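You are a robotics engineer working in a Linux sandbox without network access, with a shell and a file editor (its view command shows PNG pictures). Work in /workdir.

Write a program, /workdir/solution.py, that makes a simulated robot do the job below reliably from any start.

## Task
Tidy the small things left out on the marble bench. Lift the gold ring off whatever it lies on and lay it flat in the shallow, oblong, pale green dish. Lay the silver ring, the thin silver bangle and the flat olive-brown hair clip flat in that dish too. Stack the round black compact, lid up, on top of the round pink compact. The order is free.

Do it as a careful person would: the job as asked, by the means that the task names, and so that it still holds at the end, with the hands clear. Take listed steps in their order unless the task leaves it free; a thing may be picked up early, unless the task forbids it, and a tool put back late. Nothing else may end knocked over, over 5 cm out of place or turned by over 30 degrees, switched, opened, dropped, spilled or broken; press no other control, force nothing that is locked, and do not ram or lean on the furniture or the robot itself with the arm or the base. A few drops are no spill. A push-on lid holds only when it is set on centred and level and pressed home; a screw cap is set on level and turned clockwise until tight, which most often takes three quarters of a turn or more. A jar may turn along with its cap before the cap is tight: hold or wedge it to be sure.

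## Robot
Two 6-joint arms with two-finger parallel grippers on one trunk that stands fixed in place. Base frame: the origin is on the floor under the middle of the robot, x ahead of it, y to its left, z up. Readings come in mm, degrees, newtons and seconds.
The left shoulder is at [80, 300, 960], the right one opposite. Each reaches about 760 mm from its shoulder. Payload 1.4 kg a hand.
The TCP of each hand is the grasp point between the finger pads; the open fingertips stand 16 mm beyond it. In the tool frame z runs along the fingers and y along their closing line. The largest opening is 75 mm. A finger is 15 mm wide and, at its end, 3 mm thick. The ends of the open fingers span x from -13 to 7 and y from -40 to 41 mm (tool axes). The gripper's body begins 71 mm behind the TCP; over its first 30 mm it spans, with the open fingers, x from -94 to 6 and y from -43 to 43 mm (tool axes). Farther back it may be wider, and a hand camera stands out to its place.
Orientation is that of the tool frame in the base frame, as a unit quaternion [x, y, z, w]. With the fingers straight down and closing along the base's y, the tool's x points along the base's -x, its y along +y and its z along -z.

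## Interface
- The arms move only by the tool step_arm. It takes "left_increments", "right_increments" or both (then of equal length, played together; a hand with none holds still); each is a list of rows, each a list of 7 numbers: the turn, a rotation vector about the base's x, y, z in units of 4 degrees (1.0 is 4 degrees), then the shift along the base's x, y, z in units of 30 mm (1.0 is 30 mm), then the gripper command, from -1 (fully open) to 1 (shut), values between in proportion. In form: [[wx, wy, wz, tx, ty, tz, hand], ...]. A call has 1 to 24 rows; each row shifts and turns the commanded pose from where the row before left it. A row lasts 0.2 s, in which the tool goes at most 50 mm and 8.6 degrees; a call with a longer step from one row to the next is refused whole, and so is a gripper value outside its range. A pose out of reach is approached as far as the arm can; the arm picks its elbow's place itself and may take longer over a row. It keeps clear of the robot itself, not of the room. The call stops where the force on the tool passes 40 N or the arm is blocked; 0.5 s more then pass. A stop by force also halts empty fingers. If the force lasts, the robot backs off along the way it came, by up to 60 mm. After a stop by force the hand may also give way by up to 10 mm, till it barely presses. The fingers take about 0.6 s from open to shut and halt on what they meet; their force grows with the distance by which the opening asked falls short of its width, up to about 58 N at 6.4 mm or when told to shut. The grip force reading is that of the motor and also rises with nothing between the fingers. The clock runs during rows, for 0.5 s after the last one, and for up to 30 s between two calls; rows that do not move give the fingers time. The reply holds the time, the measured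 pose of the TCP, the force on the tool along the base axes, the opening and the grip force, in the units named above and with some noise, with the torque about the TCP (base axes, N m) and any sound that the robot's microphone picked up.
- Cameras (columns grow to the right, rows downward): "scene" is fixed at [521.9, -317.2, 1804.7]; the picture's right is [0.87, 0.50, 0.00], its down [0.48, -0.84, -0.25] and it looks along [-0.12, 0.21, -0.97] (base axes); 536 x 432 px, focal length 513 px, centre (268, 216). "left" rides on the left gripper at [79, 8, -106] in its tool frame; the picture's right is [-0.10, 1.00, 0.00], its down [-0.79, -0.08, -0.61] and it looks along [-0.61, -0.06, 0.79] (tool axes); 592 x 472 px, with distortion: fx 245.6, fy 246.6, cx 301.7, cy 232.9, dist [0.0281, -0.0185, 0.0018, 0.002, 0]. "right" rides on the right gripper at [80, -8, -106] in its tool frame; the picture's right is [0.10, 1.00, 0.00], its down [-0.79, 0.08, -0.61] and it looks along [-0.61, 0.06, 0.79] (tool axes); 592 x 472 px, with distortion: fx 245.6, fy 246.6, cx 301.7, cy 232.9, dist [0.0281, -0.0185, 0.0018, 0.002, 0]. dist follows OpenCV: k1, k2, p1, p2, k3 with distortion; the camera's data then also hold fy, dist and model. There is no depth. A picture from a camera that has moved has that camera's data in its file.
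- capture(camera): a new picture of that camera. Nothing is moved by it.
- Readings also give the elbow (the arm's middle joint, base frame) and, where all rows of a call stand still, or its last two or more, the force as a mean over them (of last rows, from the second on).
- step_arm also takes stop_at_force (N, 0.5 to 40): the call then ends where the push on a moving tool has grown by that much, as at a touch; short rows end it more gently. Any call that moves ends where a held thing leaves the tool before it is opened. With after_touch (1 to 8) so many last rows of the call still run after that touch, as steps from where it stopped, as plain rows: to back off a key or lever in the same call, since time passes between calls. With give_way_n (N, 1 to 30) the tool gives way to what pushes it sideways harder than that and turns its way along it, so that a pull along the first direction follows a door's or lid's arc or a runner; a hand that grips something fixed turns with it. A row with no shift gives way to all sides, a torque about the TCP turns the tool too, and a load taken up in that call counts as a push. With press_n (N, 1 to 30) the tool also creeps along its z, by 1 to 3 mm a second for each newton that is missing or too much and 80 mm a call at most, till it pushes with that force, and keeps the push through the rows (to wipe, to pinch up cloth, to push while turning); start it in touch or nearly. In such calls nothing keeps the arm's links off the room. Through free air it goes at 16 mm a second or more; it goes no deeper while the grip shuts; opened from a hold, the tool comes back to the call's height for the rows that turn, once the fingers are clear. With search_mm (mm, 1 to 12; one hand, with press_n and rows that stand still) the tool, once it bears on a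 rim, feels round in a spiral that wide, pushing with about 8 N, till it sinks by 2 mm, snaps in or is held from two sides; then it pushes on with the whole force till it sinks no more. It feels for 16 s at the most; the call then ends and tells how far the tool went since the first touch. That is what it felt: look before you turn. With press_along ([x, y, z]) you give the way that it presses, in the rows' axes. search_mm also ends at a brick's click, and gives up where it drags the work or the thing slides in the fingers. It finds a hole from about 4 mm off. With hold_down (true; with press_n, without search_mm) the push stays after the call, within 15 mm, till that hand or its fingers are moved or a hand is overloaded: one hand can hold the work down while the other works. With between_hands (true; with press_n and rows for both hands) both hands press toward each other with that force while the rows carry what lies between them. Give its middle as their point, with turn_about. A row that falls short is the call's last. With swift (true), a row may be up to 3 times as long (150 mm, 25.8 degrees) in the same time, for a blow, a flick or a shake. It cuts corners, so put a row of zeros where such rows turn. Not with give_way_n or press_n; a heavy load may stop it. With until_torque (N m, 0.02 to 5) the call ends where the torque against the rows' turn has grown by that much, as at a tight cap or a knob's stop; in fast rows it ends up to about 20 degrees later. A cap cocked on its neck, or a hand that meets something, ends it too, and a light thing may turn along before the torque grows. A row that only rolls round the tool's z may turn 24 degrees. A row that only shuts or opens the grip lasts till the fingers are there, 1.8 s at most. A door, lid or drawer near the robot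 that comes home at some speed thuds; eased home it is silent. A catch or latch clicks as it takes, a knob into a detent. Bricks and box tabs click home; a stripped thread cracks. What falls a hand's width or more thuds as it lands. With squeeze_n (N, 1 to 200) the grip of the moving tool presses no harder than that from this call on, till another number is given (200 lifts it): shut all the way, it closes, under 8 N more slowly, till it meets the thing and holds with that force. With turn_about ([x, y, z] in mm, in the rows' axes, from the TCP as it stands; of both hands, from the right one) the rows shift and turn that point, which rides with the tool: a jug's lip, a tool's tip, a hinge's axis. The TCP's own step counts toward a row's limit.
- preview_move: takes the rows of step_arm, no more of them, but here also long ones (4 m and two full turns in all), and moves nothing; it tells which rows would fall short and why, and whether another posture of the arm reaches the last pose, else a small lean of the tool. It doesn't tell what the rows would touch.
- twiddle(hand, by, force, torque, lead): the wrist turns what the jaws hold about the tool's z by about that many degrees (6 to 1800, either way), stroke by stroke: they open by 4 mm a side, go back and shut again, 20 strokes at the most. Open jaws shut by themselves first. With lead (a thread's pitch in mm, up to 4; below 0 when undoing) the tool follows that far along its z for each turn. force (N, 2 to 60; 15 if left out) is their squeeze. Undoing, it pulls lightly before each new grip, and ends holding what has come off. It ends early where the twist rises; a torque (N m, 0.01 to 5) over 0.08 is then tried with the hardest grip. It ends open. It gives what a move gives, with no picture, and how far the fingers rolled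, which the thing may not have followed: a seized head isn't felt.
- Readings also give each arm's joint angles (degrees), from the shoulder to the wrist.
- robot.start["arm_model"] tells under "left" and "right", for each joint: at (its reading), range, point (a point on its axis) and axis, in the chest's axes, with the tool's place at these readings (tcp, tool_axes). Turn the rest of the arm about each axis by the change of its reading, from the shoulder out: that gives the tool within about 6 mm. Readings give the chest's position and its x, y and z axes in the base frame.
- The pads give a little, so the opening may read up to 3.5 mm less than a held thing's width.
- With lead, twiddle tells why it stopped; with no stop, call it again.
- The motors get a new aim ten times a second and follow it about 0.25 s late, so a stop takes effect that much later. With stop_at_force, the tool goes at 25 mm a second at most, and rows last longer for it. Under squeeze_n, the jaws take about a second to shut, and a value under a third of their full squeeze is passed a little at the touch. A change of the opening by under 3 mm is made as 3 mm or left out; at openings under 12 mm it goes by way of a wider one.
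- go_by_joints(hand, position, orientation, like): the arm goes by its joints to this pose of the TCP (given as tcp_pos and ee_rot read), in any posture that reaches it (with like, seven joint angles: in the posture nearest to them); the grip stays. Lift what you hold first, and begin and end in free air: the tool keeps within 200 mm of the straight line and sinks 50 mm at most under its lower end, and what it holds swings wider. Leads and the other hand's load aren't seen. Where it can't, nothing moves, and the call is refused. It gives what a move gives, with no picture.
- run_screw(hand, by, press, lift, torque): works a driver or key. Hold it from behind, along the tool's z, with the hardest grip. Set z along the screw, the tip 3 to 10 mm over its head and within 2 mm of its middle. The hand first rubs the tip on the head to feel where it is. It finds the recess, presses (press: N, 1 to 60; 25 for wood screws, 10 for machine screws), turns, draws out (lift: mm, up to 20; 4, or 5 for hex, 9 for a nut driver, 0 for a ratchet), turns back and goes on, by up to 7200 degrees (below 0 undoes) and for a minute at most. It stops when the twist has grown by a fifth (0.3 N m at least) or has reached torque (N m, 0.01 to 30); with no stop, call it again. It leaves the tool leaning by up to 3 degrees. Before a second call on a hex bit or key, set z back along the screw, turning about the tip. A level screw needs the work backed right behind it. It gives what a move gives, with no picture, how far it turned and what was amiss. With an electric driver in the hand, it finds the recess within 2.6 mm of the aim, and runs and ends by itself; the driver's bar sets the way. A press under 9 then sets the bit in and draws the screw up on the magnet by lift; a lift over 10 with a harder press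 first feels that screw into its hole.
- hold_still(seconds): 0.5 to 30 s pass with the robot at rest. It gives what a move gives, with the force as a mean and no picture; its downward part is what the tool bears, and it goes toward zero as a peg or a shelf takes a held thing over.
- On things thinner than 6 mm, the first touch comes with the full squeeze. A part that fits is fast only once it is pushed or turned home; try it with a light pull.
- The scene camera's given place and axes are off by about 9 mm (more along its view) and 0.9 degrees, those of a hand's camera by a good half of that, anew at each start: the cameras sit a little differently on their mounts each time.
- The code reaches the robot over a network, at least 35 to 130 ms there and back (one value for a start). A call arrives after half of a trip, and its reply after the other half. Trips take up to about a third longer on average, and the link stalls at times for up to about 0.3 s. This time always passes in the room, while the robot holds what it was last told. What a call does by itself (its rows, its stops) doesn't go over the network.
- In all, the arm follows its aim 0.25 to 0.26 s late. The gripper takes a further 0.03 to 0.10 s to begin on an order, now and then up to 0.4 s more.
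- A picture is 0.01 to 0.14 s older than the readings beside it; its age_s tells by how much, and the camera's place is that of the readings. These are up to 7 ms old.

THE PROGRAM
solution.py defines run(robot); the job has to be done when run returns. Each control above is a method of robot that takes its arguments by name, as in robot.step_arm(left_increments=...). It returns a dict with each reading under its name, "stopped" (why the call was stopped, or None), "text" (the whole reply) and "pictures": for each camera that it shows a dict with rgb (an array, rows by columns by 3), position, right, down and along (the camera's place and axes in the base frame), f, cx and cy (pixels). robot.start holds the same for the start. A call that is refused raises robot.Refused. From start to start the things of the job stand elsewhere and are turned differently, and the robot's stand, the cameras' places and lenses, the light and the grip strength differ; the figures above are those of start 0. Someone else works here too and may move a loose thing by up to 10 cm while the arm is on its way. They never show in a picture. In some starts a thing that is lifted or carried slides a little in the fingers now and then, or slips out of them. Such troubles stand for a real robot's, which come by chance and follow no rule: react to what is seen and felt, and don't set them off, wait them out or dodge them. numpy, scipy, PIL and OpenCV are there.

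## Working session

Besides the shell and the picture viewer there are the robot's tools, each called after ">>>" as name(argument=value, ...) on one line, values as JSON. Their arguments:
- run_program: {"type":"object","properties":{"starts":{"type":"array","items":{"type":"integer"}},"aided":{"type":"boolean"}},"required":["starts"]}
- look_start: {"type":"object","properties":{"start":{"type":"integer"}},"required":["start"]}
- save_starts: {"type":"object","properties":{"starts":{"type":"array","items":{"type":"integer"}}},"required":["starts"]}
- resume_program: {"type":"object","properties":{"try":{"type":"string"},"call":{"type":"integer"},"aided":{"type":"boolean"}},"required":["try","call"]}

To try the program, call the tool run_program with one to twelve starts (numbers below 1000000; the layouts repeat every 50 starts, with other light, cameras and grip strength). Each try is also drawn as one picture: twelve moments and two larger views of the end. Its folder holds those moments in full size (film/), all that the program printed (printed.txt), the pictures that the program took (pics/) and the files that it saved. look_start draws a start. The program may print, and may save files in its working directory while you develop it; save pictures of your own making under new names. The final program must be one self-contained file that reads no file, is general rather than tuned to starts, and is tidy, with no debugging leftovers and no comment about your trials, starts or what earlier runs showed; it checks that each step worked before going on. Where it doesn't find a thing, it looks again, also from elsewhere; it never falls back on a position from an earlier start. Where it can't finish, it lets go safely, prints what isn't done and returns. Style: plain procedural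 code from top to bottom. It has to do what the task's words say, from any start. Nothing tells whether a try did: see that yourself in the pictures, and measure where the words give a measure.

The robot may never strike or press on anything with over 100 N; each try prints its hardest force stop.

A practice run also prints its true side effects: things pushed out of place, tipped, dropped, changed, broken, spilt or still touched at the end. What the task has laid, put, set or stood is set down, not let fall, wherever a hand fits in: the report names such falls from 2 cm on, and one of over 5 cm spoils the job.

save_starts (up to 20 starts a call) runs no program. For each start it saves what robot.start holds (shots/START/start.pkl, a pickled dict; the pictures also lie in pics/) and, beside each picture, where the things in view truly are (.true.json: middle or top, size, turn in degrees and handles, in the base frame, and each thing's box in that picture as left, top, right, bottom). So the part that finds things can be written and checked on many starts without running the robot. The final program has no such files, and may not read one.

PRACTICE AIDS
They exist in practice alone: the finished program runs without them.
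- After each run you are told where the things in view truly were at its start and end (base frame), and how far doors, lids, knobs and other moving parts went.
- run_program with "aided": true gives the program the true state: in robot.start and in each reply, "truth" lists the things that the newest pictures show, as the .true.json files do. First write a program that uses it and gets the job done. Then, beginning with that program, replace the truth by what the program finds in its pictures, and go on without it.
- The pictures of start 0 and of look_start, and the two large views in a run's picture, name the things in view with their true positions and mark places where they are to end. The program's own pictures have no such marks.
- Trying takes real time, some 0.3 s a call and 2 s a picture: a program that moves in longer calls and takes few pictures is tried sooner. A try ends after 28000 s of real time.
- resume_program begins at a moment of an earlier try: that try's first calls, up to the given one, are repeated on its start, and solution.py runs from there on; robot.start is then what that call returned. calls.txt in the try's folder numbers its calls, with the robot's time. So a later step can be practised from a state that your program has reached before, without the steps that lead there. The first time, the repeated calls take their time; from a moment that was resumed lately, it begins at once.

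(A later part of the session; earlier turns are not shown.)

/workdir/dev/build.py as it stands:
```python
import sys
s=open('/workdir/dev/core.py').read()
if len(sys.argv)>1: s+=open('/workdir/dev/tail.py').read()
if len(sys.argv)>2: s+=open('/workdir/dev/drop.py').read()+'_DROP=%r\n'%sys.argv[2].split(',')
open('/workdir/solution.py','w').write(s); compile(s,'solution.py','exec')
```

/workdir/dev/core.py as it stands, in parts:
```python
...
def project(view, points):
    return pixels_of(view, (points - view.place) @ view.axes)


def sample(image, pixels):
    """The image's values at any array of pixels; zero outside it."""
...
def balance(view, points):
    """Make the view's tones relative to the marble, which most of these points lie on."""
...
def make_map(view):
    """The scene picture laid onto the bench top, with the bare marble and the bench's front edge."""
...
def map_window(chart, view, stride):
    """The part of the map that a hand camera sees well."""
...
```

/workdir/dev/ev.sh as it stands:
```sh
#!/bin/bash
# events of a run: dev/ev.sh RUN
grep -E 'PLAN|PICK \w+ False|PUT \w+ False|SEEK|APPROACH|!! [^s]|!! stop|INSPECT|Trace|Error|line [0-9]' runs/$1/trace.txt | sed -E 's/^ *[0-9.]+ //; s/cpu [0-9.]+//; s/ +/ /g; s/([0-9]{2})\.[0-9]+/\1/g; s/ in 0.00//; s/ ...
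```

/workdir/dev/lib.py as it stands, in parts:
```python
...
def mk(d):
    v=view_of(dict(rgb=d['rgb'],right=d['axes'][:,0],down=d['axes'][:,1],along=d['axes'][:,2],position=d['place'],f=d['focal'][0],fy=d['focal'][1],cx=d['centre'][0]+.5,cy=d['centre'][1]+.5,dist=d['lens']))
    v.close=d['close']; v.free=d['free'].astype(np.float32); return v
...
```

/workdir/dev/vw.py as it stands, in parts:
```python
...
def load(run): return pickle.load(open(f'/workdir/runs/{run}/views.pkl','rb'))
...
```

>>> run_program(starts=[43,193,243,119,169,154,204,214,156,160], aided=true)

```text
start 43: the program ran to its end; ended at 286 s after 175 calls; force stops 0; side effects: none; picture: runs/039_start43/film.png
truly, at the start (base frame, mm): gold ring middle [550.0, 30.0, 871.0], turned -90.0 degrees; jewellery dish top [665.0, -30.0, 854.0], turned -90.0 degrees; silver ring middle [540.0, -40.0, 853.0], turned -164.0 degrees; bangle middle [589.0, -243.0, 854.0], turned -13.0 degrees; hair clip middle [630.0, 252.0, 854.0], turned -44.0 degrees; powder compact middle [532.0, 165.0, 855.0], turned -159.0 degrees; powder compact middle [550.0, 30.0, 855.0], turned -90.0 degrees; compact lid middle [532.0, 165.0, 865.0], turned to -0.0 degrees (shut 0.0, open 115.0); compact lid middle [550.0, 30.0, 865.0], turned to -0.0 degrees (shut 0.0, open 115.0); jewellery dish middle [665.0, -30.0, 858.0], turned -90.0 degrees; hair clip jaw middle [632.0, 250.0, 857.0], turned to -0.0 degrees (shut 0.0, open 28.0); sponge middle [820.0, -260.0, 866.0]
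truly, at the end (base frame, mm): gold ring middle [642.0, -7.0, 857.0], turned -81.0 degrees; jewellery dish top [665.0, -30.0, 854.0], turned -90.0 degrees; silver ring middle [661.0, -44.0, 857.0], turned -168.0 degrees; bangle middle [668.0, -52.0, 858.0], turned 5.0 degrees; hair clip middle [657.0, 9.0, 858.0], turned -18.0 degrees; powder compact middle [551.0, 29.0, 873.0], turned -172.0 degrees; powder compact middle [550.0, 30.0, 855.0], turned -90.0 degrees
truly, parts that move: compact lid turns from 0 (shut) to 115 (open) degrees: -0 at the start, -0 to -0 on the way, -0 at the end; compact lid turns from 0 (shut) to 115 (open) degrees: -0 at the start, -0 to -0 on the way, -0 at the end; hair clip jaw turns from 0 (shut) to 28 (open) degrees: -0 at the start, -0 to -0 on the way, -0 at the end; compact lid turns from 0 (shut) to 115 (open) degrees: -0 at the start, -0 to -0 on the way, -0 at the end; Sunday lid turns from 0 (shut) to 120 (open) degrees: -0 at the start, -0 to -0 on the way, -0 at the end; Saturday lid turns from 0 (shut) to 120 (open) degrees: -0 at the start, -0 to -0 on the way, -0 at the end; hand wash bottle pump slides from 0 (shut) to 12 (open) mm: -0 at the start, -0 to -0 on the way, -0 at the end; compact lid turns from 0 (shut) to 115 (open) degrees: 0 at the start, 0 to 0 on the way, 0 at the end
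All five things are in their places.

start 193: the program ran to its end; ended at 295 s after 181 calls; force stops 0; side effects: none; picture: runs/039_start193/film.png
truly, at the start (base frame, mm): gold ring middle [550.0, 30.0, 871.0], turned -90.0 degrees; jewellery dish top [665.0, -30.0, 854.0], turned -90.0 degrees; silver ring middle [540.0, -40.0, 853.0], turned -164.0 degrees; bangle middle [589.0, -243.0, 854.0], turned -13.0 degrees; hair clip middle [630.0, 252.0, 854.0], turned -44.0 degrees; powder compact middle [532.0, 165.0, 855.0], turned -159.0 degrees; powder compact middle [550.0, 30.0, 855.0], turned -90.0 degrees; compact lid middle [532.0, 165.0, 865.0], turned to -0.0 degrees (shut 0.0, open 115.0); compact lid middle [550.0, 30.0, 865.0], turned to -0.0 degrees (shut 0.0, open 115.0); jewellery dish middle [665.0, -30.0, 858.0], turned -90.0 degrees; sponge middle [820.0, -260.0, 866.0]; hair clip jaw middle [632.0, 250.0, 857.0], turned to -0.0 degrees (shut 0.0, open 28.0)
truly, at the end (base frame, mm): gold ring middle [644.0, -6.0, 857.0], turned -66.0 degrees; jewellery dish top [665.0, -29.0, 854.0], turned -90.0 degrees; silver ring middle [661.0, -49.0, 857.0], turned -155.0 degrees; bangle middle [665.0, -54.0, 858.0], turned -3.0 degrees; hair clip middle [664.0, 8.0, 858.0], turned -17.0 degrees; powder compact middle [550.0, 31.0, 873.0], turned 177.0 degrees; powder compact middle [550.0, 30.0, 855.0], turned -90.0 degrees
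truly, parts that move: compact lid turns from 0 (shut) to 115 (open) degrees: -0 at the start, -0 to -0 on the way, -0 at the end; compact lid turns from 0 (shut) to 115 (open) degrees: -0 at the start, -0 to -0 on the way, -0 at the end; hair clip jaw turns from 0 (shut) to 28 (open) degrees: -0 at the start, -0 to -0 on the way, -0 at the end; compact lid turns from 0 (shut) to 115 (open) degrees: -0 at the start, -0 to -0 on the way, -0 at the end; Sunday lid turns from 0 (shut) to 120 (open) degrees: -0 at the start, -0 to -0 on the way, -0 at the end; electric toothbrush button slides from 0 (shut) to 2 (open) mm: -0 at the start, -0 to -0 on the way, -0 at the end; compact lid turns from 0 (shut) to 115 (open) degrees: -0 at the start, -0 to -0 on the way, -0 at the end; compact lid turns from 0 (shut) to 115 (open) degrees: -0 at the start, -0 to -0 on the way, -0 at the end
All five things are in their places.

start 243: the program ran to its end; ended at 284 s after 176 calls; force stops 0; side effects: none; picture: runs/039_start243/film.png
truly, at the start (base frame, mm): gold ring middle [550.0, 30.0, 871.0], turned -90.0 degrees; jewellery dish top [665.0, -30.0, 854.0], turned -90.0 degrees; silver ring middle [540.0, -40.0, 853.0], turned -164.0 degrees; bangle middle [589.0, -243.0, 854.0], turned -13.0 degrees; hair clip middle [630.0, 252.0, 854.0], turned -44.0 degrees; powder compact middle [532.0, 165.0, 855.0], turned -159.0 degrees; powder compact middle [550.0, 30.0, 855.0], turned -90.0 degrees; compact lid middle [532.0, 165.0, 865.0], turned to -0.0 degrees (shut 0.0, open 115.0); compact lid middle [550.0, 30.0, 865.0], turned to -0.0 degrees (shut 0.0, open 115.0); jewellery dish middle [665.0, -30.0, 858.0], turned -90.0 degrees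; sponge middle [820.0, -260.0, 866.0]; hair clip jaw middle [632.0, 250.0, 857.0], turned to -0.0 degrees (shut 0.0, open 28.0)
truly, at the end (base frame, mm): gold ring middle [641.0, -11.0, 857.0], turned -97.0 degrees; jewellery dish top [665.0, -30.0, 854.0], turned -90.0 degrees; silver ring middle [663.0, -51.0, 857.0], turned -170.0 degrees; bangle middle [664.0, -57.0, 858.0], turned 5.0 degrees; hair clip middle [658.0, 4.0, 858.0], turned -28.0 degrees; powder compact middle [550.0, 29.0, 873.0], turned -172.0 degrees; powder compact middle [550.0, 30.0, 855.0], turned -90.0 degrees
truly, parts that move: compact lid turns from 0 (shut) to 115 (open) degrees: -0 at the start, -0 to -0 on the way, -0 at the end; compact lid turns from 0 (shut) to 115 (open) degrees: -0 at the start, -0 to -0 on the way, -0 at the end; hair clip jaw turns from 0 (shut) to 28 (open) degrees: -0 at the start, -0 to -0 on the way, -0 at the end; compact lid turns from 0 (shut) to 115 (open) degrees: -0 at the start, -0 to -0 on the way, -0 at the end; Sunday lid turns from 0 (shut) to 120 (open) degrees: -0 at the start, -0 to -0 on the way, -0 at the end; hand wash bottle pump slides from 0 (shut) to 12 (open) mm: -0 at the start, -0 to -0 on the way, -0 at the end; electric toothbrush button slides from 0 (shut) to 2 (open) mm: -0 at the start, -0 to -0 on the way, -0 at the end; compact lid turns from 0 (shut) to 115 (open) degrees: 0 at the start, 0 to 0 on the way, 0 at the end
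All five things are in their places.

start 119: the program ran to its end; ended at 271 s after 165 calls; force stops 0; side effects: none; picture: runs/039_start119/film.png
truly, at the start (base frame, mm): gold ring middle [550.0, 130.0, 871.0], turned -90.0 degrees; jewellery dish top [665.0, 70.0, 854.0], turned -90.0 degrees; silver ring middle [495.0, -27.0, 853.0], turned -131.0 degrees; bangle middle [536.0, -186.0, 854.0], turned 32.0 degrees; hair clip middle [650.0, 330.0, 854.0], turned 142.0 degrees; powder compact middle [541.0, 233.0, 855.0], turned 41.0 degrees; powder compact middle [550.0, 130.0, 855.0], turned -90.0 degrees; compact lid middle [541.0, 233.0, 865.0], turned to -0.0 degrees (shut 0.0, open 115.0); compact lid middle [550.0, 130.0, 865.0], turned to -0.0 degrees (shut 0.0, open 115.0); dental drawer middle [667.0, -515.0, 697.0], slid to 0.0 (shut 0.0, open 336.0); hair clip jaw middle [648.0, 332.0, 857.0], turned to -0.0 degrees (shut 0.0, open 28.0); jewellery dish middle [665.0, 70.0, 858.0], turned -90.0 degrees; sponge middle [820.0, -160.0, 866.0]
truly, at the end (base frame, mm): gold ring middle [689.0, 45.0, 857.0], turned -78.0 degrees; jewellery dish top [665.0, 70.0, 854.0], turned -90.0 degrees; silver ring middle [659.0, 95.0, 857.0], turned -113.0 degrees; bangle middle [664.0, 93.0, 858.0], turned 87.0 degrees; hair clip middle [662.0, 24.0, 858.0], turned 160.0 degrees; powder compact middle [552.0, 129.0, 873.0], turned 30.0 degrees; powder compact middle [550.0, 130.0, 855.0], turned -90.0 degrees
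truly, parts that move: compact lid turns from 0 (shut) to 115 (open) degrees: -0 at the start, -0 to -0 on the way, -0 at the end; compact lid turns from 0 (shut) to 115 (open) degrees: -0 at the start, -0 to -0 on the way, -0 at the end; dental drawer slides from 0 (shut) to 336 (open) mm: 0 at the start, 0 to 0 on the way, 0 at the end; hair clip jaw turns from 0 (shut) to 28 (open) degrees: -0 at the start, -0 to -0 on the way, -0 at the end; compact lid turns from 0 (shut) to 115 (open) degrees: -0 at the start, -0 to -0 on the way, -0 at the end; hand wash bottle pump slides from 0 (shut) to 12 (open) mm: -0 at the start, -0 to -0 on the way, -0 at the end; body care cupboard door turns from 0 (shut) to 95 (open) degrees: 0 at the start, 0 to 0 on the way, 0 at the end; compact lid turns from 0 (shut) to 115 (open) degrees: -0 at the start, -0 to -0 on the way, -0 at the end
All five things are in their places.

start 169: the program ran to its end; ended at 286 s after 170 calls; force stops 0; side effects: none; picture: runs/039_start169/film.png
truly, at the start (base frame, mm): gold ring middle [550.0, 130.0, 871.0], turned -90.0 degrees; jewellery dish top [665.0, 70.0, 854.0], turned -90.0 degrees; silver ring middle [495.0, -27.0, 853.0], turned -131.0 degrees; bangle middle [536.0, -186.0, 854.0], turned 32.0 degrees; hair clip middle [650.0, 330.0, 854.0], turned 142.0 degrees; powder compact middle [541.0, 233.0, 855.0], turned 41.0 degrees; powder compact middle [550.0, 130.0, 855.0], turned -90.0 degrees; compact lid middle [541.0, 233.0, 865.0], turned to -0.0 degrees (shut 0.0, open 115.0); compact lid middle [550.0, 130.0, 865.0], turned to -0.0 degrees (shut 0.0, open 115.0); dental drawer middle [667.0, -515.0, 697.0], slid to 0.0 (shut 0.0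, open 336.0); jewellery dish middle [665.0, 70.0, 858.0], turned -90.0 degrees; hair clip jaw middle [648.0, 332.0, 857.0], turned to -0.0 degrees (shut 0.0, open 28.0); sponge middle [820.0, -160.0, 866.0]
truly, at the end (base frame, mm): gold ring middle [690.0, 46.0, 857.0], turned -78.0 degrees; jewellery dish top [665.0, 70.0, 854.0], turned -90.0 degrees; silver ring middle [661.0, 91.0, 857.0], turned -113.0 degrees; bangle middle [661.0, 92.0, 858.0], turned 88.0 degrees; hair clip middle [662.0, 24.0, 858.0], turned 163.0 degrees; powder compact middle [549.0, 129.0, 873.0], turned 30.0 degrees; powder compact middle [550.0, 130.0, 855.0], turned -90.0 degrees
truly, parts that move: compact lid turns from 0 (shut) to 115 (open) degrees: -0 at the start, -0 to -0 on the way, -0 at the end; compact lid turns from 0 (shut) to 115 (open) degrees: -0 at the start, -0 to -0 on the way, -0 at the end; dental drawer slides from 0 (shut) to 336 (open) mm: 0 at the start, 0 to 0 on the way, 0 at the end; hair clip jaw turns from 0 (shut) to 28 (open) degrees: -0 at the start, -0 to -0 on the way, -0 at the end; compact lid turns from 0 (shut) to 115 (open) degrees: -0 at the start, -0 to -0 on the way, -0 at the end; body care cupboard door turns from 0 (shut) to 95 (open) degrees: 0 at the start, 0 to 0 on the way, 0 at the end; compact lid turns from 0 (shut) to 115 (open) degrees: -0 at the start, -0 to -0 on the way, -0 at the end; compact lid turns from 0 (shut) to 115 (open) degrees: 0 at the start, 0 to 0 on the way, 0 at the end
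All five things are in their places.

start 154: the program ran to its end; ended at 285 s after 173 calls; force stops 0; side effects: none; picture: runs/039_start154/film.png
truly, at the start (base frame, mm): gold ring middle [550.0, 30.0, 871.0], turned -90.0 degrees; jewellery dish top [665.0, -30.0, 854.0], turned -90.0 degrees; silver ring middle [581.0, -123.0, 853.0], turned 44.0 degrees; bangle middle [531.0, -220.0, 854.0], turned 86.0 degrees; hair clip middle [519.0, 107.0, 854.0], turned 151.0 degrees; powder compact middle [657.0, 204.0, 855.0], turned 128.0 degrees; powder compact middle [550.0, 30.0, 855.0], turned -90.0 degrees; hair clip jaw middle [517.0, 108.0, 857.0], turned to -0.0 degrees (shut 0.0, open 28.0); compact lid middle [550.0, 30.0, 865.0], turned to -0.0 degrees (shut 0.0, open 115.0); compact lid middle [657.0, 204.0, 865.0], turned to -0.0 degrees (shut 0.0, open 115.0)
truly, at the end (base frame, mm): gold ring middle [637.0, -6.0, 857.0], turned -105.0 degrees; jewellery dish top [665.0, -30.0, 854.0], turned -90.0 degrees; silver ring middle [659.0, -50.0, 857.0], turned 49.0 degrees; bangle middle [662.0, -51.0, 858.0], turned 95.0 degrees; hair clip middle [660.0, 15.0, 858.0], turned 161.0 degrees; powder compact middle [549.0, 29.0, 873.0], turned 108.0 degrees; powder compact middle [550.0, 30.0, 855.0], turned -90.0 degrees
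truly, parts that move: hair clip jaw turns from 0 (shut) to 28 (open) degrees: -0 at the start, -0 to -0 on the way, -0 at the end; compact lid turns from 0 (shut) to 115 (open) degrees: -0 at the start, -0 to -0 on the way, -0 at the end; compact lid turns from 0 (shut) to 115 (open) degrees: -0 at the start, -0 to -0 on the way, -0 at the end; compact lid turns from 0 (shut) to 115 (open) degrees: -0 at the start, -0 to -0 on the way, -0 at the end; Sunday lid turns from 0 (shut) to 120 (open) degrees: -0 at the start, -0 to -0 on the way, -0 at the end; Saturday lid turns from 0 (shut) to 120 (open) degrees: -0 at the start, -0 to -0 on the way, -0 at the end; hand wash bottle pump slides from 0 (shut) to 12 (open) mm: -0 at the start, -0 to -0 on the way, -0 at the end; body care cupboard door turns from 0 (shut) to 95 (open) degrees: 0 at the start, 0 to 0 on the way, 0 at the end
All five things are in their places.

start 204: the program ran to its end; ended at 376 s after 225 calls; force stops 0; side effects: none; picture: runs/039_start204/film.png
truly, at the start (base frame, mm): gold ring middle [550.0, 30.0, 871.0], turned -90.0 degrees; jewellery dish top [665.0, -30.0, 854.0], turned -90.0 degrees; silver ring middle [581.0, -123.0, 853.0], turned 44.0 degrees; bangle middle [531.0, -220.0, 854.0], turned 86.0 degrees; hair clip middle [519.0, 107.0, 854.0], turned 151.0 degrees; powder compact middle [657.0, 204.0, 855.0], turned 128.0 degrees; powder compact middle [550.0, 30.0, 855.0], turned -90.0 degrees; hair clip jaw middle [517.0, 108.0, 857.0], turned to -0.0 degrees (shut 0.0, open 28.0); compact lid middle [550.0, 30.0, 865.0], turned to -0.0 degrees (shut 0.0, open 115.0); jewellery dish middle [665.0, -30.0, 858.0], turned -90.0 degrees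; compact lid middle [657.0, 204.0, 865.0], turned to -0.0 degrees (shut 0.0, open 115.0)
truly, at the end (base frame, mm): gold ring middle [638.0, -73.0, 857.0], turned -89.0 degrees; jewellery dish top [665.0, -30.0, 854.0], turned -90.0 degrees; silver ring middle [667.0, 2.0, 857.0], turned 48.0 degrees; bangle middle [666.0, 2.0, 858.0], turned 90.0 degrees; hair clip middle [659.0, -49.0, 858.0], turned 165.0 degrees; powder compact middle [550.0, 26.0, 873.0], turned 107.0 degrees; powder compact middle [550.0, 27.0, 855.0], turned -90.0 degrees
truly, parts that move: hair clip jaw turns from 0 (shut) to 28 (open) degrees: -0 at the start, -0 to -0 on the way, -0 at the end; compact lid turns from 0 (shut) to 115 (open) degrees: -0 at the start, -0 to -0 on the way, -0 at the end; compact lid turns from 0 (shut) to 115 (open) degrees: -0 at the start, -0 to -0 on the way, -0 at the end; compact lid turns from 0 (shut) to 115 (open) degrees: -0 at the start, -0 to -0 on the way, -0 at the end; Sunday lid turns from 0 (shut) to 120 (open) degrees: -0 at the start, -0 to -0 on the way, -0 at the end; hand wash bottle pump slides from 0 (shut) to 12 (open) mm: -0 at the start, -0 to -0 on the way, -0 at the end; dental drawer slides from 0 (shut) to 336 (open) mm: 0 at the start, 0 to 0 on the way, 0 at the end; Saturday lid turns from 0 (shut) to 120 (open) degrees: -0 at the start, -0 to -0 on the way, -0 at the end
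All five things are in their places.

start 214: the program ran to its end; ended at 305 s after 181 calls; force stops 0; side effects: none; picture: runs/039_start214/film.png
truly, at the start (base frame, mm): gold ring middle [550.0, 30.0, 871.0], turned -90.0 degrees; jewellery dish top [665.0, -30.0, 854.0], turned -90.0 degrees; silver ring middle [578.0, -129.0, 853.0], turned -173.0 degrees; bangle middle [646.0, -345.0, 854.0], turned 149.0 degrees; hair clip middle [525.0, 258.0, 854.0], turned -105.0 degrees; powder compact middle [663.0, 287.0, 855.0], turned 76.0 degrees; powder compact middle [550.0, 30.0, 855.0], turned -90.0 degrees; hair clip jaw middle [524.0, 255.0, 857.0], turned to -0.0 degrees (shut 0.0, open 28.0); compact lid middle [550.0, 30.0, 865.0], turned to -0.0 degrees (shut 0.0, open 115.0); jewellery dish middle [665.0, -30.0, 858.0], turned -90.0 degrees
truly, at the end (base frame, mm): gold ring middle [640.0, -3.0, 857.0], turned -98.0 degrees; jewellery dish top [665.0, -30.0, 854.0], turned -90.0 degrees; silver ring middle [664.0, -47.0, 857.0], turned -163.0 degrees; bangle middle [665.0, -49.0, 858.0], turned 167.0 degrees; hair clip middle [661.0, 12.0, 858.0], turned 139.0 degrees; powder compact middle [551.0, 29.0, 873.0], turned 48.0 degrees; powder compact middle [550.0, 30.0, 855.0], turned -90.0 degrees
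truly, parts that move: hair clip jaw turns from 0 (shut) to 28 (open) degrees: -0 at the start, -0 to -0 on the way, -0 at the end; compact lid turns from 0 (shut) to 115 (open) degrees: -0 at the start, -0 to -0 on the way, -0 at the end; Sunday lid turns from 0 (shut) to 120 (open) degrees: -0 at the start, -0 to -0 on the way, -0 at the end; compact lid turns from 0 (shut) to 115 (open) degrees: -0 at the start, -0 to -0 on the way, -0 at the end; compact lid turns from 0 (shut) to 115 (open) degrees: -0 at the start, -0 to -0 on the way, -0 at the end; hand wash bottle pump slides from 0 (shut) to 12 (open) mm: -0 at the start, -0 to -0 on the way, -0 at the end; dental drawer slides from 0 (shut) to 336 (open) mm: 0 at the start, 0 to 0 on the way, 0 at the end; electric toothbrush button slides from 0 (shut) to 2 (open) mm: -0 at the start, -0 to -0 on the way, -0 at the end
All five things are in their places.

start 156: the program ran to its end; ended at 284 s after 174 calls; force stops 0; side effects: none; picture: runs/039_start156/film.png
truly, at the start (base frame, mm): gold ring middle [450.0, 80.0, 871.0], turned -90.0 degrees; jewellery dish top [565.0, 20.0, 854.0], turned -90.0 degrees; silver ring middle [564.0, -95.0, 853.0], turned -172.0 degrees; bangle middle [504.0, -235.0, 854.0], turned -39.0 degrees; hair clip middle [502.0, 300.0, 854.0], turned 2.0 degrees; powder compact middle [571.0, 227.0, 855.0], turned -100.0 degrees; powder compact middle [450.0, 80.0, 855.0], turned -90.0 degrees; compact lid middle [450.0, 80.0, 865.0], turned to -0.0 degrees (shut 0.0, open 115.0); sponge middle [720.0, -210.0, 866.0]; hair clip jaw middle [505.0, 300.0, 857.0], turned to -0.0 degrees (shut 0.0, open 28.0); jewellery dish middle [565.0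, 20.0, 858.0], turned -90.0 degrees; dental drawer middle [567.0, -565.0, 697.0], slid to 0.0 (shut 0.0, open 336.0); face cloth middle [757.0, -392.0, 853.0], its own corners [[658.0, -288.0, 853.0], [652.0, -486.0, 853.0], [851.0, -492.0, 853.0], [857.0, -295.0, 853.0]], 100% lying open; compact lid middle [571.0, 227.0, 865.0], turned to -0.0 degrees (shut 0.0, open 115.0); rechargeable battery middle [822.0, -162.0, 875.0], turned 50.0 degrees
truly, at the end (base frame, mm): gold ring middle [541.0, 37.0, 857.0], turned -143.0 degrees; jewellery dish top [565.0, 20.0, 854.0], turned -90.0 degrees; silver ring middle [569.0, -7.0, 857.0], turned -163.0 degrees; bangle middle [565.0, -4.0, 858.0], turned 5.0 degrees; hair clip middle [559.0, 64.0, 858.0], turned -7.0 degrees; powder compact middle [451.0, 80.0, 873.0], turned -122.0 degrees; powder compact middle [451.0, 80.0, 855.0], turned -91.0 degrees
truly, parts that move: compact lid turns from 0 (shut) to 115 (open) degrees: -0 at the start, -0 to -0 on the way, -0 at the end; hair clip jaw turns from 0 (shut) to 28 (open) degrees: -0 at the start, -0 to -0 on the way, -0 at the end; dental drawer slides from 0 (shut) to 336 (open) mm: 0 at the start, 0 to 0 on the way, 0 at the end; compact lid turns from 0 (shut) to 115 (open) degrees: -0 at the start, -0 to -0 on the way, -0 at the end; Sunday lid turns from 0 (shut) to 120 (open) degrees: -0 at the start, -0 to -0 on the way, -0 at the end; compact lid turns from 0 (shut) to 115 (open) degrees: -0 at the start, -0 to -0 on the way, -0 at the end; Saturday lid turns from 0 (shut) to 120 (open) degrees: -0 at the start, -0 to -0 on the way, -0 at the end; electric toothbrush button slides from 0 (shut) to 2 (open) mm: -0 at the start, -0 to -0 on the way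, -0 at the end
All five things are in their places.

start 160: the program ran to its end; ended at 256 s after 164 calls; force stops 0; side effects: none; picture: runs/039_start160/film.png
truly, at the start (base frame, mm): gold ring middle [400.0, -20.0, 871.0], turned -90.0 degrees; jewellery dish top [515.0, -80.0, 854.0], turned -90.0 degrees; silver ring middle [366.0, -184.0, 853.0], turned 174.0 degrees; bangle middle [617.0, -220.0, 854.0], turned 92.0 degrees; hair clip middle [451.0, 198.0, 854.0], turned 25.0 degrees; powder compact middle [435.0, 110.0, 855.0], turned -81.0 degrees; powder compact middle [400.0, -20.0, 855.0], turned -90.0 degrees; compact lid middle [400.0, -20.0, 865.0], turned to -0.0 degrees (shut 0.0, open 115.0); compact lid middle [435.0, 110.0, 865.0], turned to -0.0 degrees (shut 0.0, open 115.0); hair clip jaw middle [453.0, 199.0, 857.0], turned to -0.0 degrees (shut 0.0, open 28.0); jewellery dish middle [515.0, -80.0, 858.0], turned -90.0 degrees; mixing cup middle [650.0, 120.0, 885.0], turned -90.0 degrees; travel bottle cap middle [660.0, 230.0, 968.0], turned -80.0 degrees; sponge middle [670.0, -310.0, 866.0]; travel bottle middle [660.0, 230.0, 911.0], turned -80.0 degrees
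truly, at the end (base frame, mm): jewellery dish top [515.0, -80.0, 854.0], turned -90.0 degrees; bangle middle [515.0, -108.0, 858.0], turned 152.0 degrees; hair clip middle [512.0, -33.0, 858.0], turned -7.0 degrees; powder compact middle [400.0, -21.0, 873.0], turned -43.0 degrees; Sunday lid middle [447.0, 546.0, 876.0], turned to -0.0 degrees (shut 0.0, open 120.0); Saturday lid middle [447.0, 581.0, 876.0], turned to -0.0 degrees (shut 0.0, open 120.0); weekly pill organiser middle [450.0, 650.0, 862.0], turned -90.0 degrees
truly, parts that move: compact lid turns from 0 (shut) to 115 (open) degrees: -0 at the start, -0 to -0 on the way, -0 at the end; compact lid turns from 0 (shut) to 115 (open) degrees: -0 at the start, -0 to -0 on the way, -0 at the end; hair clip jaw turns from 0 (shut) to 28 (open) degrees: -0 at the start, -0 to -0 on the way, -0 at the end; Sunday lid turns from 0 (shut) to 120 (open) degrees: -0 at the start, -0 to -0 on the way, -0 at the end; Saturday lid turns from 0 (shut) to 120 (open) degrees: -0 at the start, -0 to -0 on the way, -0 at the end; hand wash bottle pump slides from 0 (shut) to 12 (open) mm: -0 at the start, -0 to -0 on the way, -0 at the end; compact lid turns from 0 (shut) to 115 (open) degrees: -0 at the start, -0 to -0 on the way, -0 at the end; Friday lid turns from 0 (shut) to 120 (open) degrees: -0 at the start, -0 to -0 on the way, -0 at the end
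All five things are in their places.
```

```bash
cd /workdir && python3 dev/build.py; cd dev && python3 chk.py 039; cd ..; bash dev/ev.sh 039_start204; for r in runs/039*; do echo -n "${r#*start}: "; awk '/PLAN (gold|silver)/{n=$4; for(i=1;i<=NF;i++) if($i=="lean") l=$(i+1)} /touch/{f=$7} /opening 0.00/{if(n!=""){printf "%s l%s fwd%s w%s; ", n, l, f, $6; n=""}} /PLAN (black|clip|bangle)/{n=""}' $r/trace.txt; echo; done; ls runs/039_start160/film
```

```text
start43 b 4/7 c 3/3 s 25/9 g 6/3 stack 1.4 dz 18 | fit 0.78 F 14 ; c139 APPROACH failed gold
start119 b 6/10 c 4/12 s 23/14 g 5/10 stack 2.2 dz 18 | fit 0.62 F 16
start154 b 4/7 c 5/10 s 23/16 g 1/8 stack 1.4 dz 18 | fit 0.70 F 16
start156 b 7/3 c 4/12 s 25/14 g 5/4 stack 0.0 dz 18 | fit 0.54 F 14
start160 b 4/6 c 7/11 s 24/16 g 12/7 stack 2.2 dz 18 | fit 0.56 F 13
start169 b 3/10 c 5/12 s 25/18 g 4/10 stack 1.4 dz 18 | fit 0.68 F 16
start193 b 7/8 c 10/2 s 25/13 g 8/2 stack 1.0 dz 18 | fit 0.26 F 16
start204 b 0/12 c 4/11 s 22/18 g 2/11 stack 1.0 dz 18 | fit 0.00 F 14 ; c137 PLAN gold left cost 2.01 lean
start214 b 7/8 c -0/8 s 28/17 g 4/8 stack 1.4 dz 18 | fit 0.80 F 16 ; c140 APPROACH failed gold ; c143 APPROACH failed gold
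start243 b 5/7 c 5/4 s 27/13 g 5/4 stack 1.0 dz 18 | fit 0.75 F 14
c31 PLAN bangle left DRAG cost 17 lean 52 pick -48 ([4.2 23 0.0],[4.2 23 0.0]) T[531, -220, 854] y86 tilt0
c53 PLAN bangle left cost 51 lean 52 w 66 pick -46 place [647 5.6 854 -45d] h -45 
c82 PLAN clip left cost 41 lean 52 w 12 in 16 pick -29 place [640 -36 854 168d] h -12 
c108 PLAN silver left cost 23 lean 52 w 23 pick -39 place [645 12 854 -35d] h -35 
c137 PLAN gold left cost 2.01 lean 33 w 22 pick -29 place [510 212 850 -11d] h -11 RELAY 
c165 PLAN gold left cost 67 lean 52 w 22 pick -11 place [620 -62 854 -24d] h -24 
c192 PLAN black left cost 2.52 lean 43 w 70 pick -9 place [534 38 868 -29d] h -29 
c224 INSPECT done: ['bangle', 'clip', 'silver', 'gold', 'black'] missing []
119: silver l43 fwd-1.1 w22.10; gold l52 fwd-1.4 w20.40; 
154: silver l49 fwd-0.7 w21.80; gold l49 fwd-2.4 w21.10; 
156: silver l43 fwd-0.0 w22.10; gold l40 fwd-1.6 w20.40; 
160: silver l22 fwd0.2 w21.40; gold l22 fwd-0.2 w20.90; 
169: silver l43 fwd-0.5 w22.00; gold l52 fwd-2.4 w20.20; 
193: silver l49 fwd0.2 w21.30; gold l52 fwd-1.0 w21.30; 
204: silver l52 fwd-0.9 w21.90; gold l33 fwd-1.0 w20.50; gold l52 fwd-0.7 w20.80; 
214: silver l52 fwd-0.6 w21.90; gold l52 fwd-3.4 w21.00; 
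243: silver l49 fwd-1.7 w22.10; gold l52 fwd-1.9 w21.00; 
43: silver l49 fwd-0.7 w21.80; gold l52 fwd-0.8 w20.80; 
00_0s.png
01_15s.png
02_37s.png
03_53s.png
04_72s.png
05_91s.png
06_114s.png
07_136s.png
08_162s.png
09_192s.png
10_227s.png
11_256s.png
```

View /workdir/runs/039_start160/film.png

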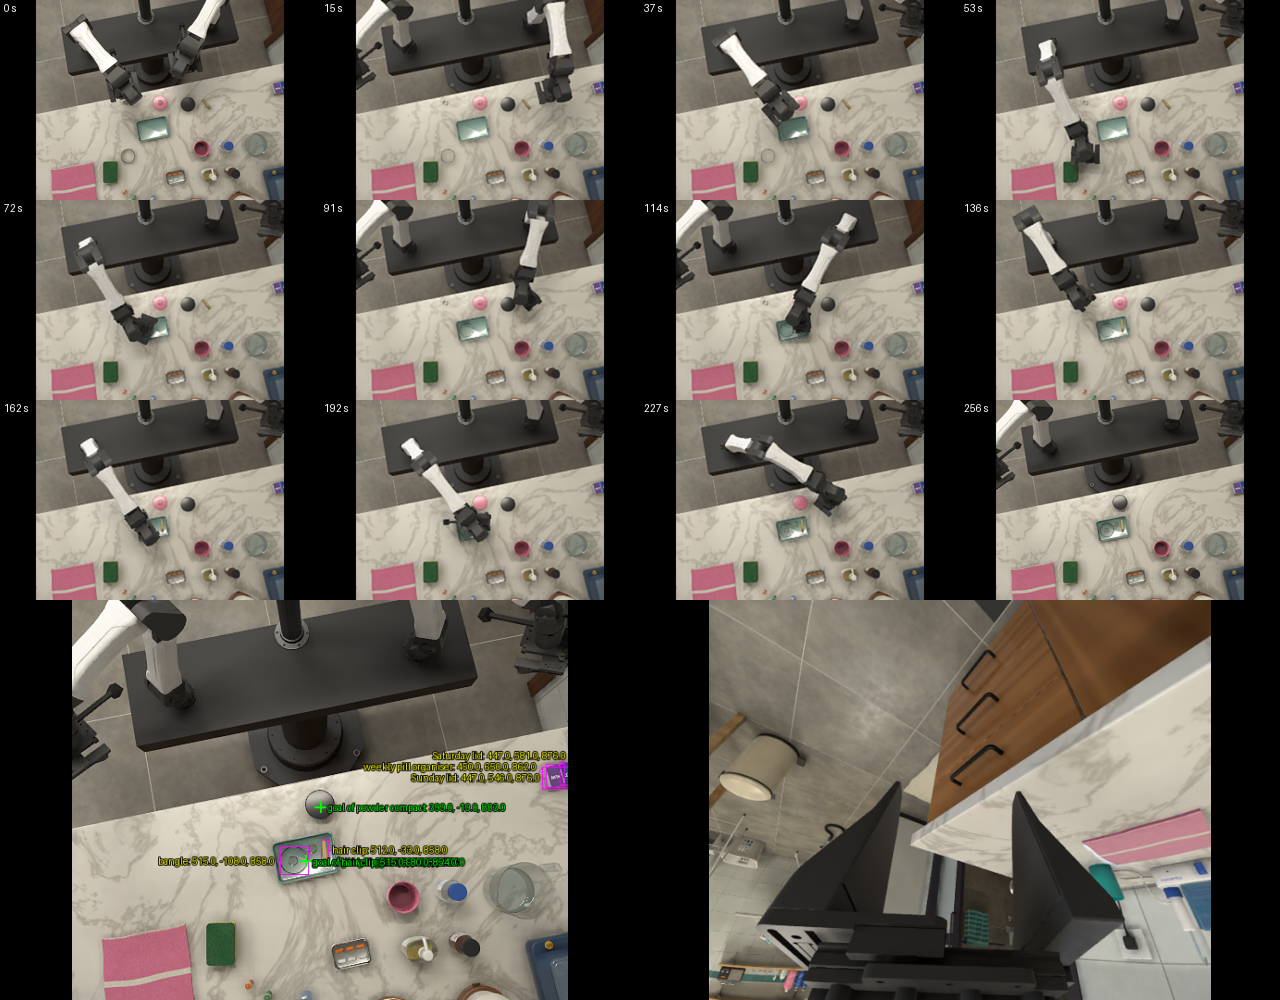

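```bash
cd /workdir && grep -E 'look|tips|SURVEY|go z' runs/039_start204/trace.txt | head -42 | sed -E 's/ cpu [0-9.]+//; s/ +/ /g' | cut -c1-120; echo; grep -E ' look .* fit 0\.[0-5]' runs/039_start{193,156,160}/trace.txt | cut -c1-140; python3 dev/vw.py 039_start204 /tmp/a.png 0 3 4 5 6 7 -r -n 3
```

```text
 7.4 c3 SURVEY done: [] missing []
 15.6 c4 go z 130.0 elb 52 miss fwd 20.0 side -2.5 up -1.8 F [-6.5, 0.4, -3.4]
 16.7 c6 look 1 l fit 0.93 n 1 tips [522.4 286.4 978.7] roll 0.0 scale 0.003
 21.8 c7 go z 130.0 elb 53 miss fwd 34.3 side 0.9 up 1.8 F [-10.8, 5.5, -5.6]
 22.8 c9 look 2 l fit 0.92 n 2 tips [493.5 117.1 977.7] roll -0.1 scale 0.004
 22.8 c9 tips left [7.1 0.6 13.7]
 34.5 c11 go z 130.0 elb 52 miss fwd 19.3 side 2.0 up -0.9 F [-11.1, -0.9, -5.4]
 35.6 c13 look 3 r fit 0.00 n 0 tips [532.2 -275.2 981.0] roll 0.3 scale 0.000
 40.0 c14 go z 130.0 elb 53 miss fwd 26.3 side 0.4 up 0.5 F [-8.2, -4.0, -4.2]
 41.0 c16 look 4 r fit 0.00 n 0 tips [501.7 -114.8 979.6] roll 0.1 scale 0.000
 44.9 c17 go z 130.0 elb 52 miss fwd 47.3 side -2.6 up -0.3 F [-7.5, -1.8, -3.4]
 46.0 c19 look 5 r fit 0.00 n 0 tips [546.0 -194.9 980.4] roll -0.3 scale 0.000
 50.3 c20 go z 130.0 elb 54 miss fwd -3.0 side 0.8 up 1.8 F [-0.9, -0.3, 0.0]
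 51.4 c22 look 6 r fit 0.00 n 0 tips [503.7 -328.8 978.1] roll 0.1 scale 0.000
 56.1 c23 go z 130.0 elb 52 miss fwd 76.4 side -0.2 up -1.4 F [-7.2, -3.5, -3.8]
 57.2 c25 look 7 r fit 0.00 n 0 tips [546.5 -85.4 981.5] roll 0.3 scale 0.000
 61.3 c26 go z 130.0 elb 52 miss fwd 6.5 side -1.9 up -1.8 F [-7.5, -0.3, -4.0]
 62.3 c28 look 8 r fit 0.00 n 0 tips [505.8 -207.0 981.9] roll -0.2 scale 0.000
 65.9 c29 go z 130.0 elb 53 miss fwd 1.6 side 0.5 up 1.1 F [-6.6, -3.2, -4.2]
 67.0 c31 look 9 r fit 0.00 n 0 tips [483.5 -143.9 978.8] roll -0.1 scale 0.000
 81.2 c34 go z 70.0 elb 54 miss fwd 27.9 side 0.1 up 0.3 F [-7.2, 8.1, -2.2]
 82.3 c36 look 10 l fit 0.90 n 3 tips [481.4 -170.8 916.2] roll 0.5 scale -0.001
 87.2 c37 go z 21.0 elb 31 miss fwd 5.5 side 0.9 up 1.5 F [-1.0, 0.9, 1.2]
 88.3 c39 look 11 l fit 0.79 n 4 tips [507.8 -202.2 868.8] roll 0.2 scale -0.003
 97.0 c41 go z 14.0 elb 42 miss fwd 1.7 side 0.3 up 5.2 F [6.3, -8.9, 0.0]
 98.4 c42 go z 14.0 elb 42 miss fwd 0.1 side -0.0 up 1.2 F [2.3, -2.5, -1.3]
100.0 c43 go z 5.8 elb 44 miss fwd -0.2 side -0.6 up -1.5 F [4.1, -4.1, 0.3]
101.3 c44 go z 3.3 elb 45 miss fwd -0.9 side -0.1 up -2.4 F [-0.1, 0.7, 1.5]
102.7 c45 go z 2.2 elb 44 miss fwd -0.6 side 0.2 up -5.0 F [-5.2, 4.8, -0.1]
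104.1 c46 go z 3.2 elb 44 miss fwd -2.2 side -0.5 up -1.7 F [1.6, -2.0, 3.1]
105.5 c47 go z 1.4 elb 45 miss fwd -3.5 side 0.2 up -2.1 F [-2.0, 1.4, 0.5]
106.9 c48 go z -0.0 elb 44 miss fwd -2.7 side 0.1 up -3.0 F [2.3, -2.6, 1.5]
111.2 c51 go z 3.3 elb 54 miss fwd -0.7 side 3.7 up -1.8 F [5.7, -6.0, 1.2]
113.6 c52 go z 52.0 elb 47 miss fwd 9.6 side -3.0 up 17.2 F [-8.1, 6.2, -2.7]
115.4 c53 go z 70.0 elb 53 miss fwd 18.7 side 1.5 up -1.9 F [2.9, -3.2, -1.0]
116.6 c54 go z 70.0 elb 54 miss fwd 17.3 side -1.6 up -4.9 F [-9.2, 9.6, -2.5]
117.7 c56 look 12 l fit 0.87 n 5 tips [495.9 -156.4 925.5] roll 0.0 scale -0.003
120.2 c57 go z 21.0 elb 44 miss fwd -0.8 side -0.4 up -0.6 F [-6.0, 7.9, -1.4]
121.3 c59 look 13 l fit 0.75 n 6 tips [513.4 -180.6 872.1] roll 0.4 scale -0.005
123.4 c60 go z 13.1 elb 46 miss fwd 0.2 side -0.9 up 4.1 F [-9.6, 9.8, 0.5]
124.8 c61 go z 4.0 elb 46 miss fwd -0.9 side 0.2 up -1.8 F [2.5, -3.3, 1.7]
126.4 c62 go z 2.4 elb 47 miss fwd -0.9 side 0.5 up -1.9 F [1.3, -2.0, 1.5]

runs/039_start193/trace.txt:160.4 c91 look 14 r fit 0.26 n 7 tips [532.9 -40.4 871.1] roll -0.1 scale -0.002 cpu 0.07
runs/039_start193/trace.txt:199.3 c119 look 18 r fit 0.35 n 10 tips [542.4 28.4 891.7] roll 0.1 scale 0.000 cpu 0.07
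runs/039_start193/trace.txt:244.0 c147 look 21 l fit 0.54 n 6 tips [510.0 168.1 918.6] roll 0.0 scale -0.001 cpu 1.94
runs/039_start193/trace.txt:248.9 c150 look 22 l fit 0.38 n 6 tips [509.7 163.5 879.3] roll -0.1 scale -0.001 cpu 0.09
runs/039_start193/trace.txt:268.9 c163 look 23 l fit 0.58 n 7 tips [543.0 30.3 887.4] roll 0.0 scale 0.000 cpu 0.09
runs/039_start156/trace.txt:166.9 c98 look 15 r fit 0.59 n 9 tips [563.0 -11.8 891.5] roll -0.2 scale 0.019 cpu 0.10
runs/039_start156/trace.txt:215.4 c129 look 19 l fit 0.54 n 8 tips [536.7 34.3 888.3] roll 0.3 scale 0.009 cpu 0.12
runs/039_start160/trace.txt: 62.9 c34 look 7 r fit 0.56 n 5 tips [515.5 -105.6 886.3] roll -0.4 scale 0.003 cpu 0.10
```

View /tmp/a.png

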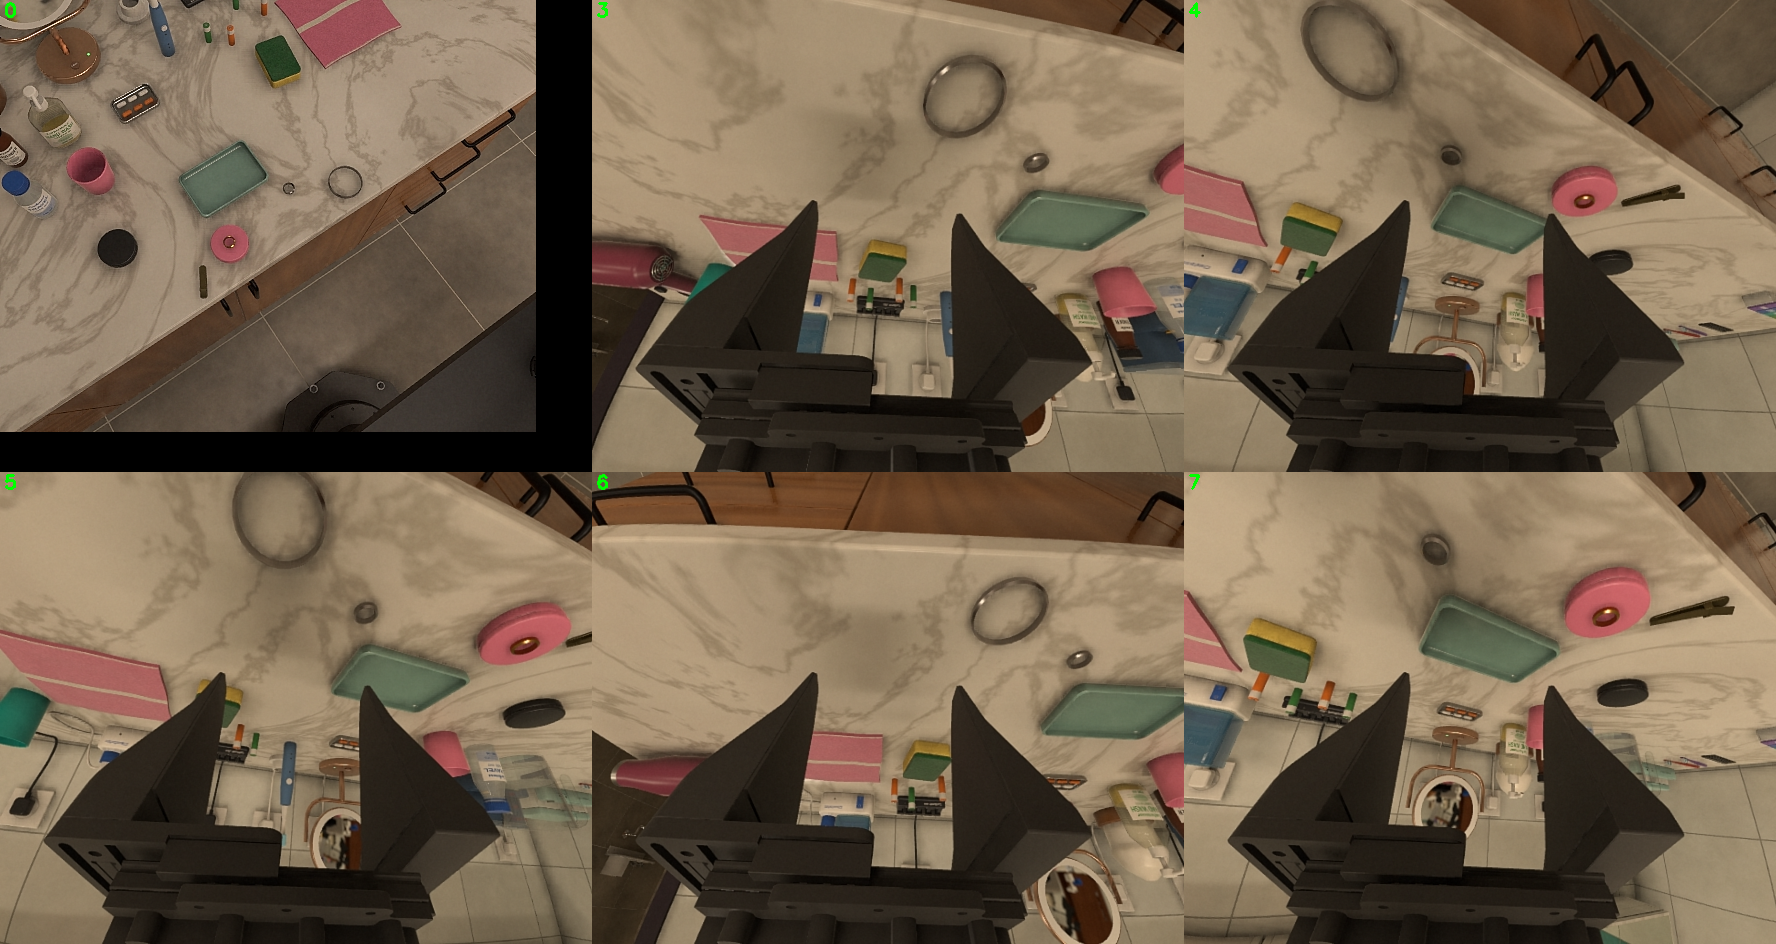

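```bash
cd /workdir; cd dev && cat > rg.py <<'EOF'
# raw marble colour per camera and start, and what balance() takes for it
from lib import *; import os
seen={}
for p in sorted(glob.glob('/workdir/runs/0[123]*_start*/views.pkl')):
    run=p.split('/')[-2]; st=int(run.split('start')[1])
    if st in seen or int(run[:3])<14: continue
    D=load(run)
    if not D['views'] or D['views'][0]['close']: continue
    try: ch=make_map(mk({**D['views'][0],'free':np.ones_like(D['views'][0]['free'])}))
    except Exception as e: print(run,'map failed'); continue
    row={}
    for d in D['views']:
        if d['tag'] in row: continue
        v=mk(d); pts=ch.points[ch.bare>0][::9] if not d['close'] else (lambda P,_,b:P[b>0])(*map_window(ch,v,3))
        px=project(v,pts); t=sample(v.tones,px)[sample(v.free,px)>0.99]; m=np.median(t,0)
        gate=np.hypot(t[:,1]-0.03,t[:,2]-0.07)<0.22
        row[d['tag']]=(m[1],m[2],gate.mean())
    seen[st]=row
pickle.dump(seen,open('/tmp/rg.pkl','wb'))
A=[(st,c,*x) for st,r in seen.items() for c,x in r.items()]
X=np.array([a[2:] for a in A]); print(len(seen),'starts; red',np.percentile(X[:,0],[0,2,50,98,100]).round(2),'yellow',np.percentile(X[:,1],[0,2,50,98,100]).round(2),'sd',X.std(0).round(3))
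for a in sorted(A,key=lambda a:a[4])[:10]: print(a[0],a[1],np.round(a[2:],2))
EOF
timeout 560 python3 rg.py; grep -n "def balance" -A10 core.py; grep -n "balance(" core.py
```

```text
100 starts; red [-0.04 -0.01  0.06  0.12  0.14] yellow [-0.    0.03  0.12  0.22  0.29] sd [0.03  0.043 0.056]
204 right [0.14 0.29 0.08]
210 left [0.1  0.25 0.86]
193 left [0.06 0.07 0.88]
155 left [0.08 0.16 0.9 ]
72 left [0.08 0.15 0.92]
9029 left [0.03 0.1  0.92]
3022 left [0.03 0.06 0.93]
58 left [0.06 0.14 0.93]
71 left [0.09 0.14 0.93]
193 right [0.02 0.05 0.93]
353:def balance(view, points):
354-    """Make the view's tones relative to the marble, which most of these points lie on."""
355-    pixels = project(view, points)
356-    tones = sample(view.tones, pixels)[sample(view.free, pixels) > 0.99]
357-    tones = tones[np.hypot(tones[:, 1] - 0.03, tones[:, 2] - 0.07) < 0.22]
358-    if len(tones) < 30:
359-        tones = view.tones[view.free > 0][::23]
360-    view.tones = view.tones - np.median(tones[tones[:, 0] > np.percentile(tones[:, 0], 80) - 0.3], 0)
361-
362-
363-def colours(tones):
353:def balance(view, points):
427:    balance(view, points[(points[..., 0] > 480) & (np.abs(points[..., 1]) < 400)][::5])
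545:    balance(view, points[bare > 0])
1139:        balance(view, world.chart.points[world.chart.bare > 0][::9])
```

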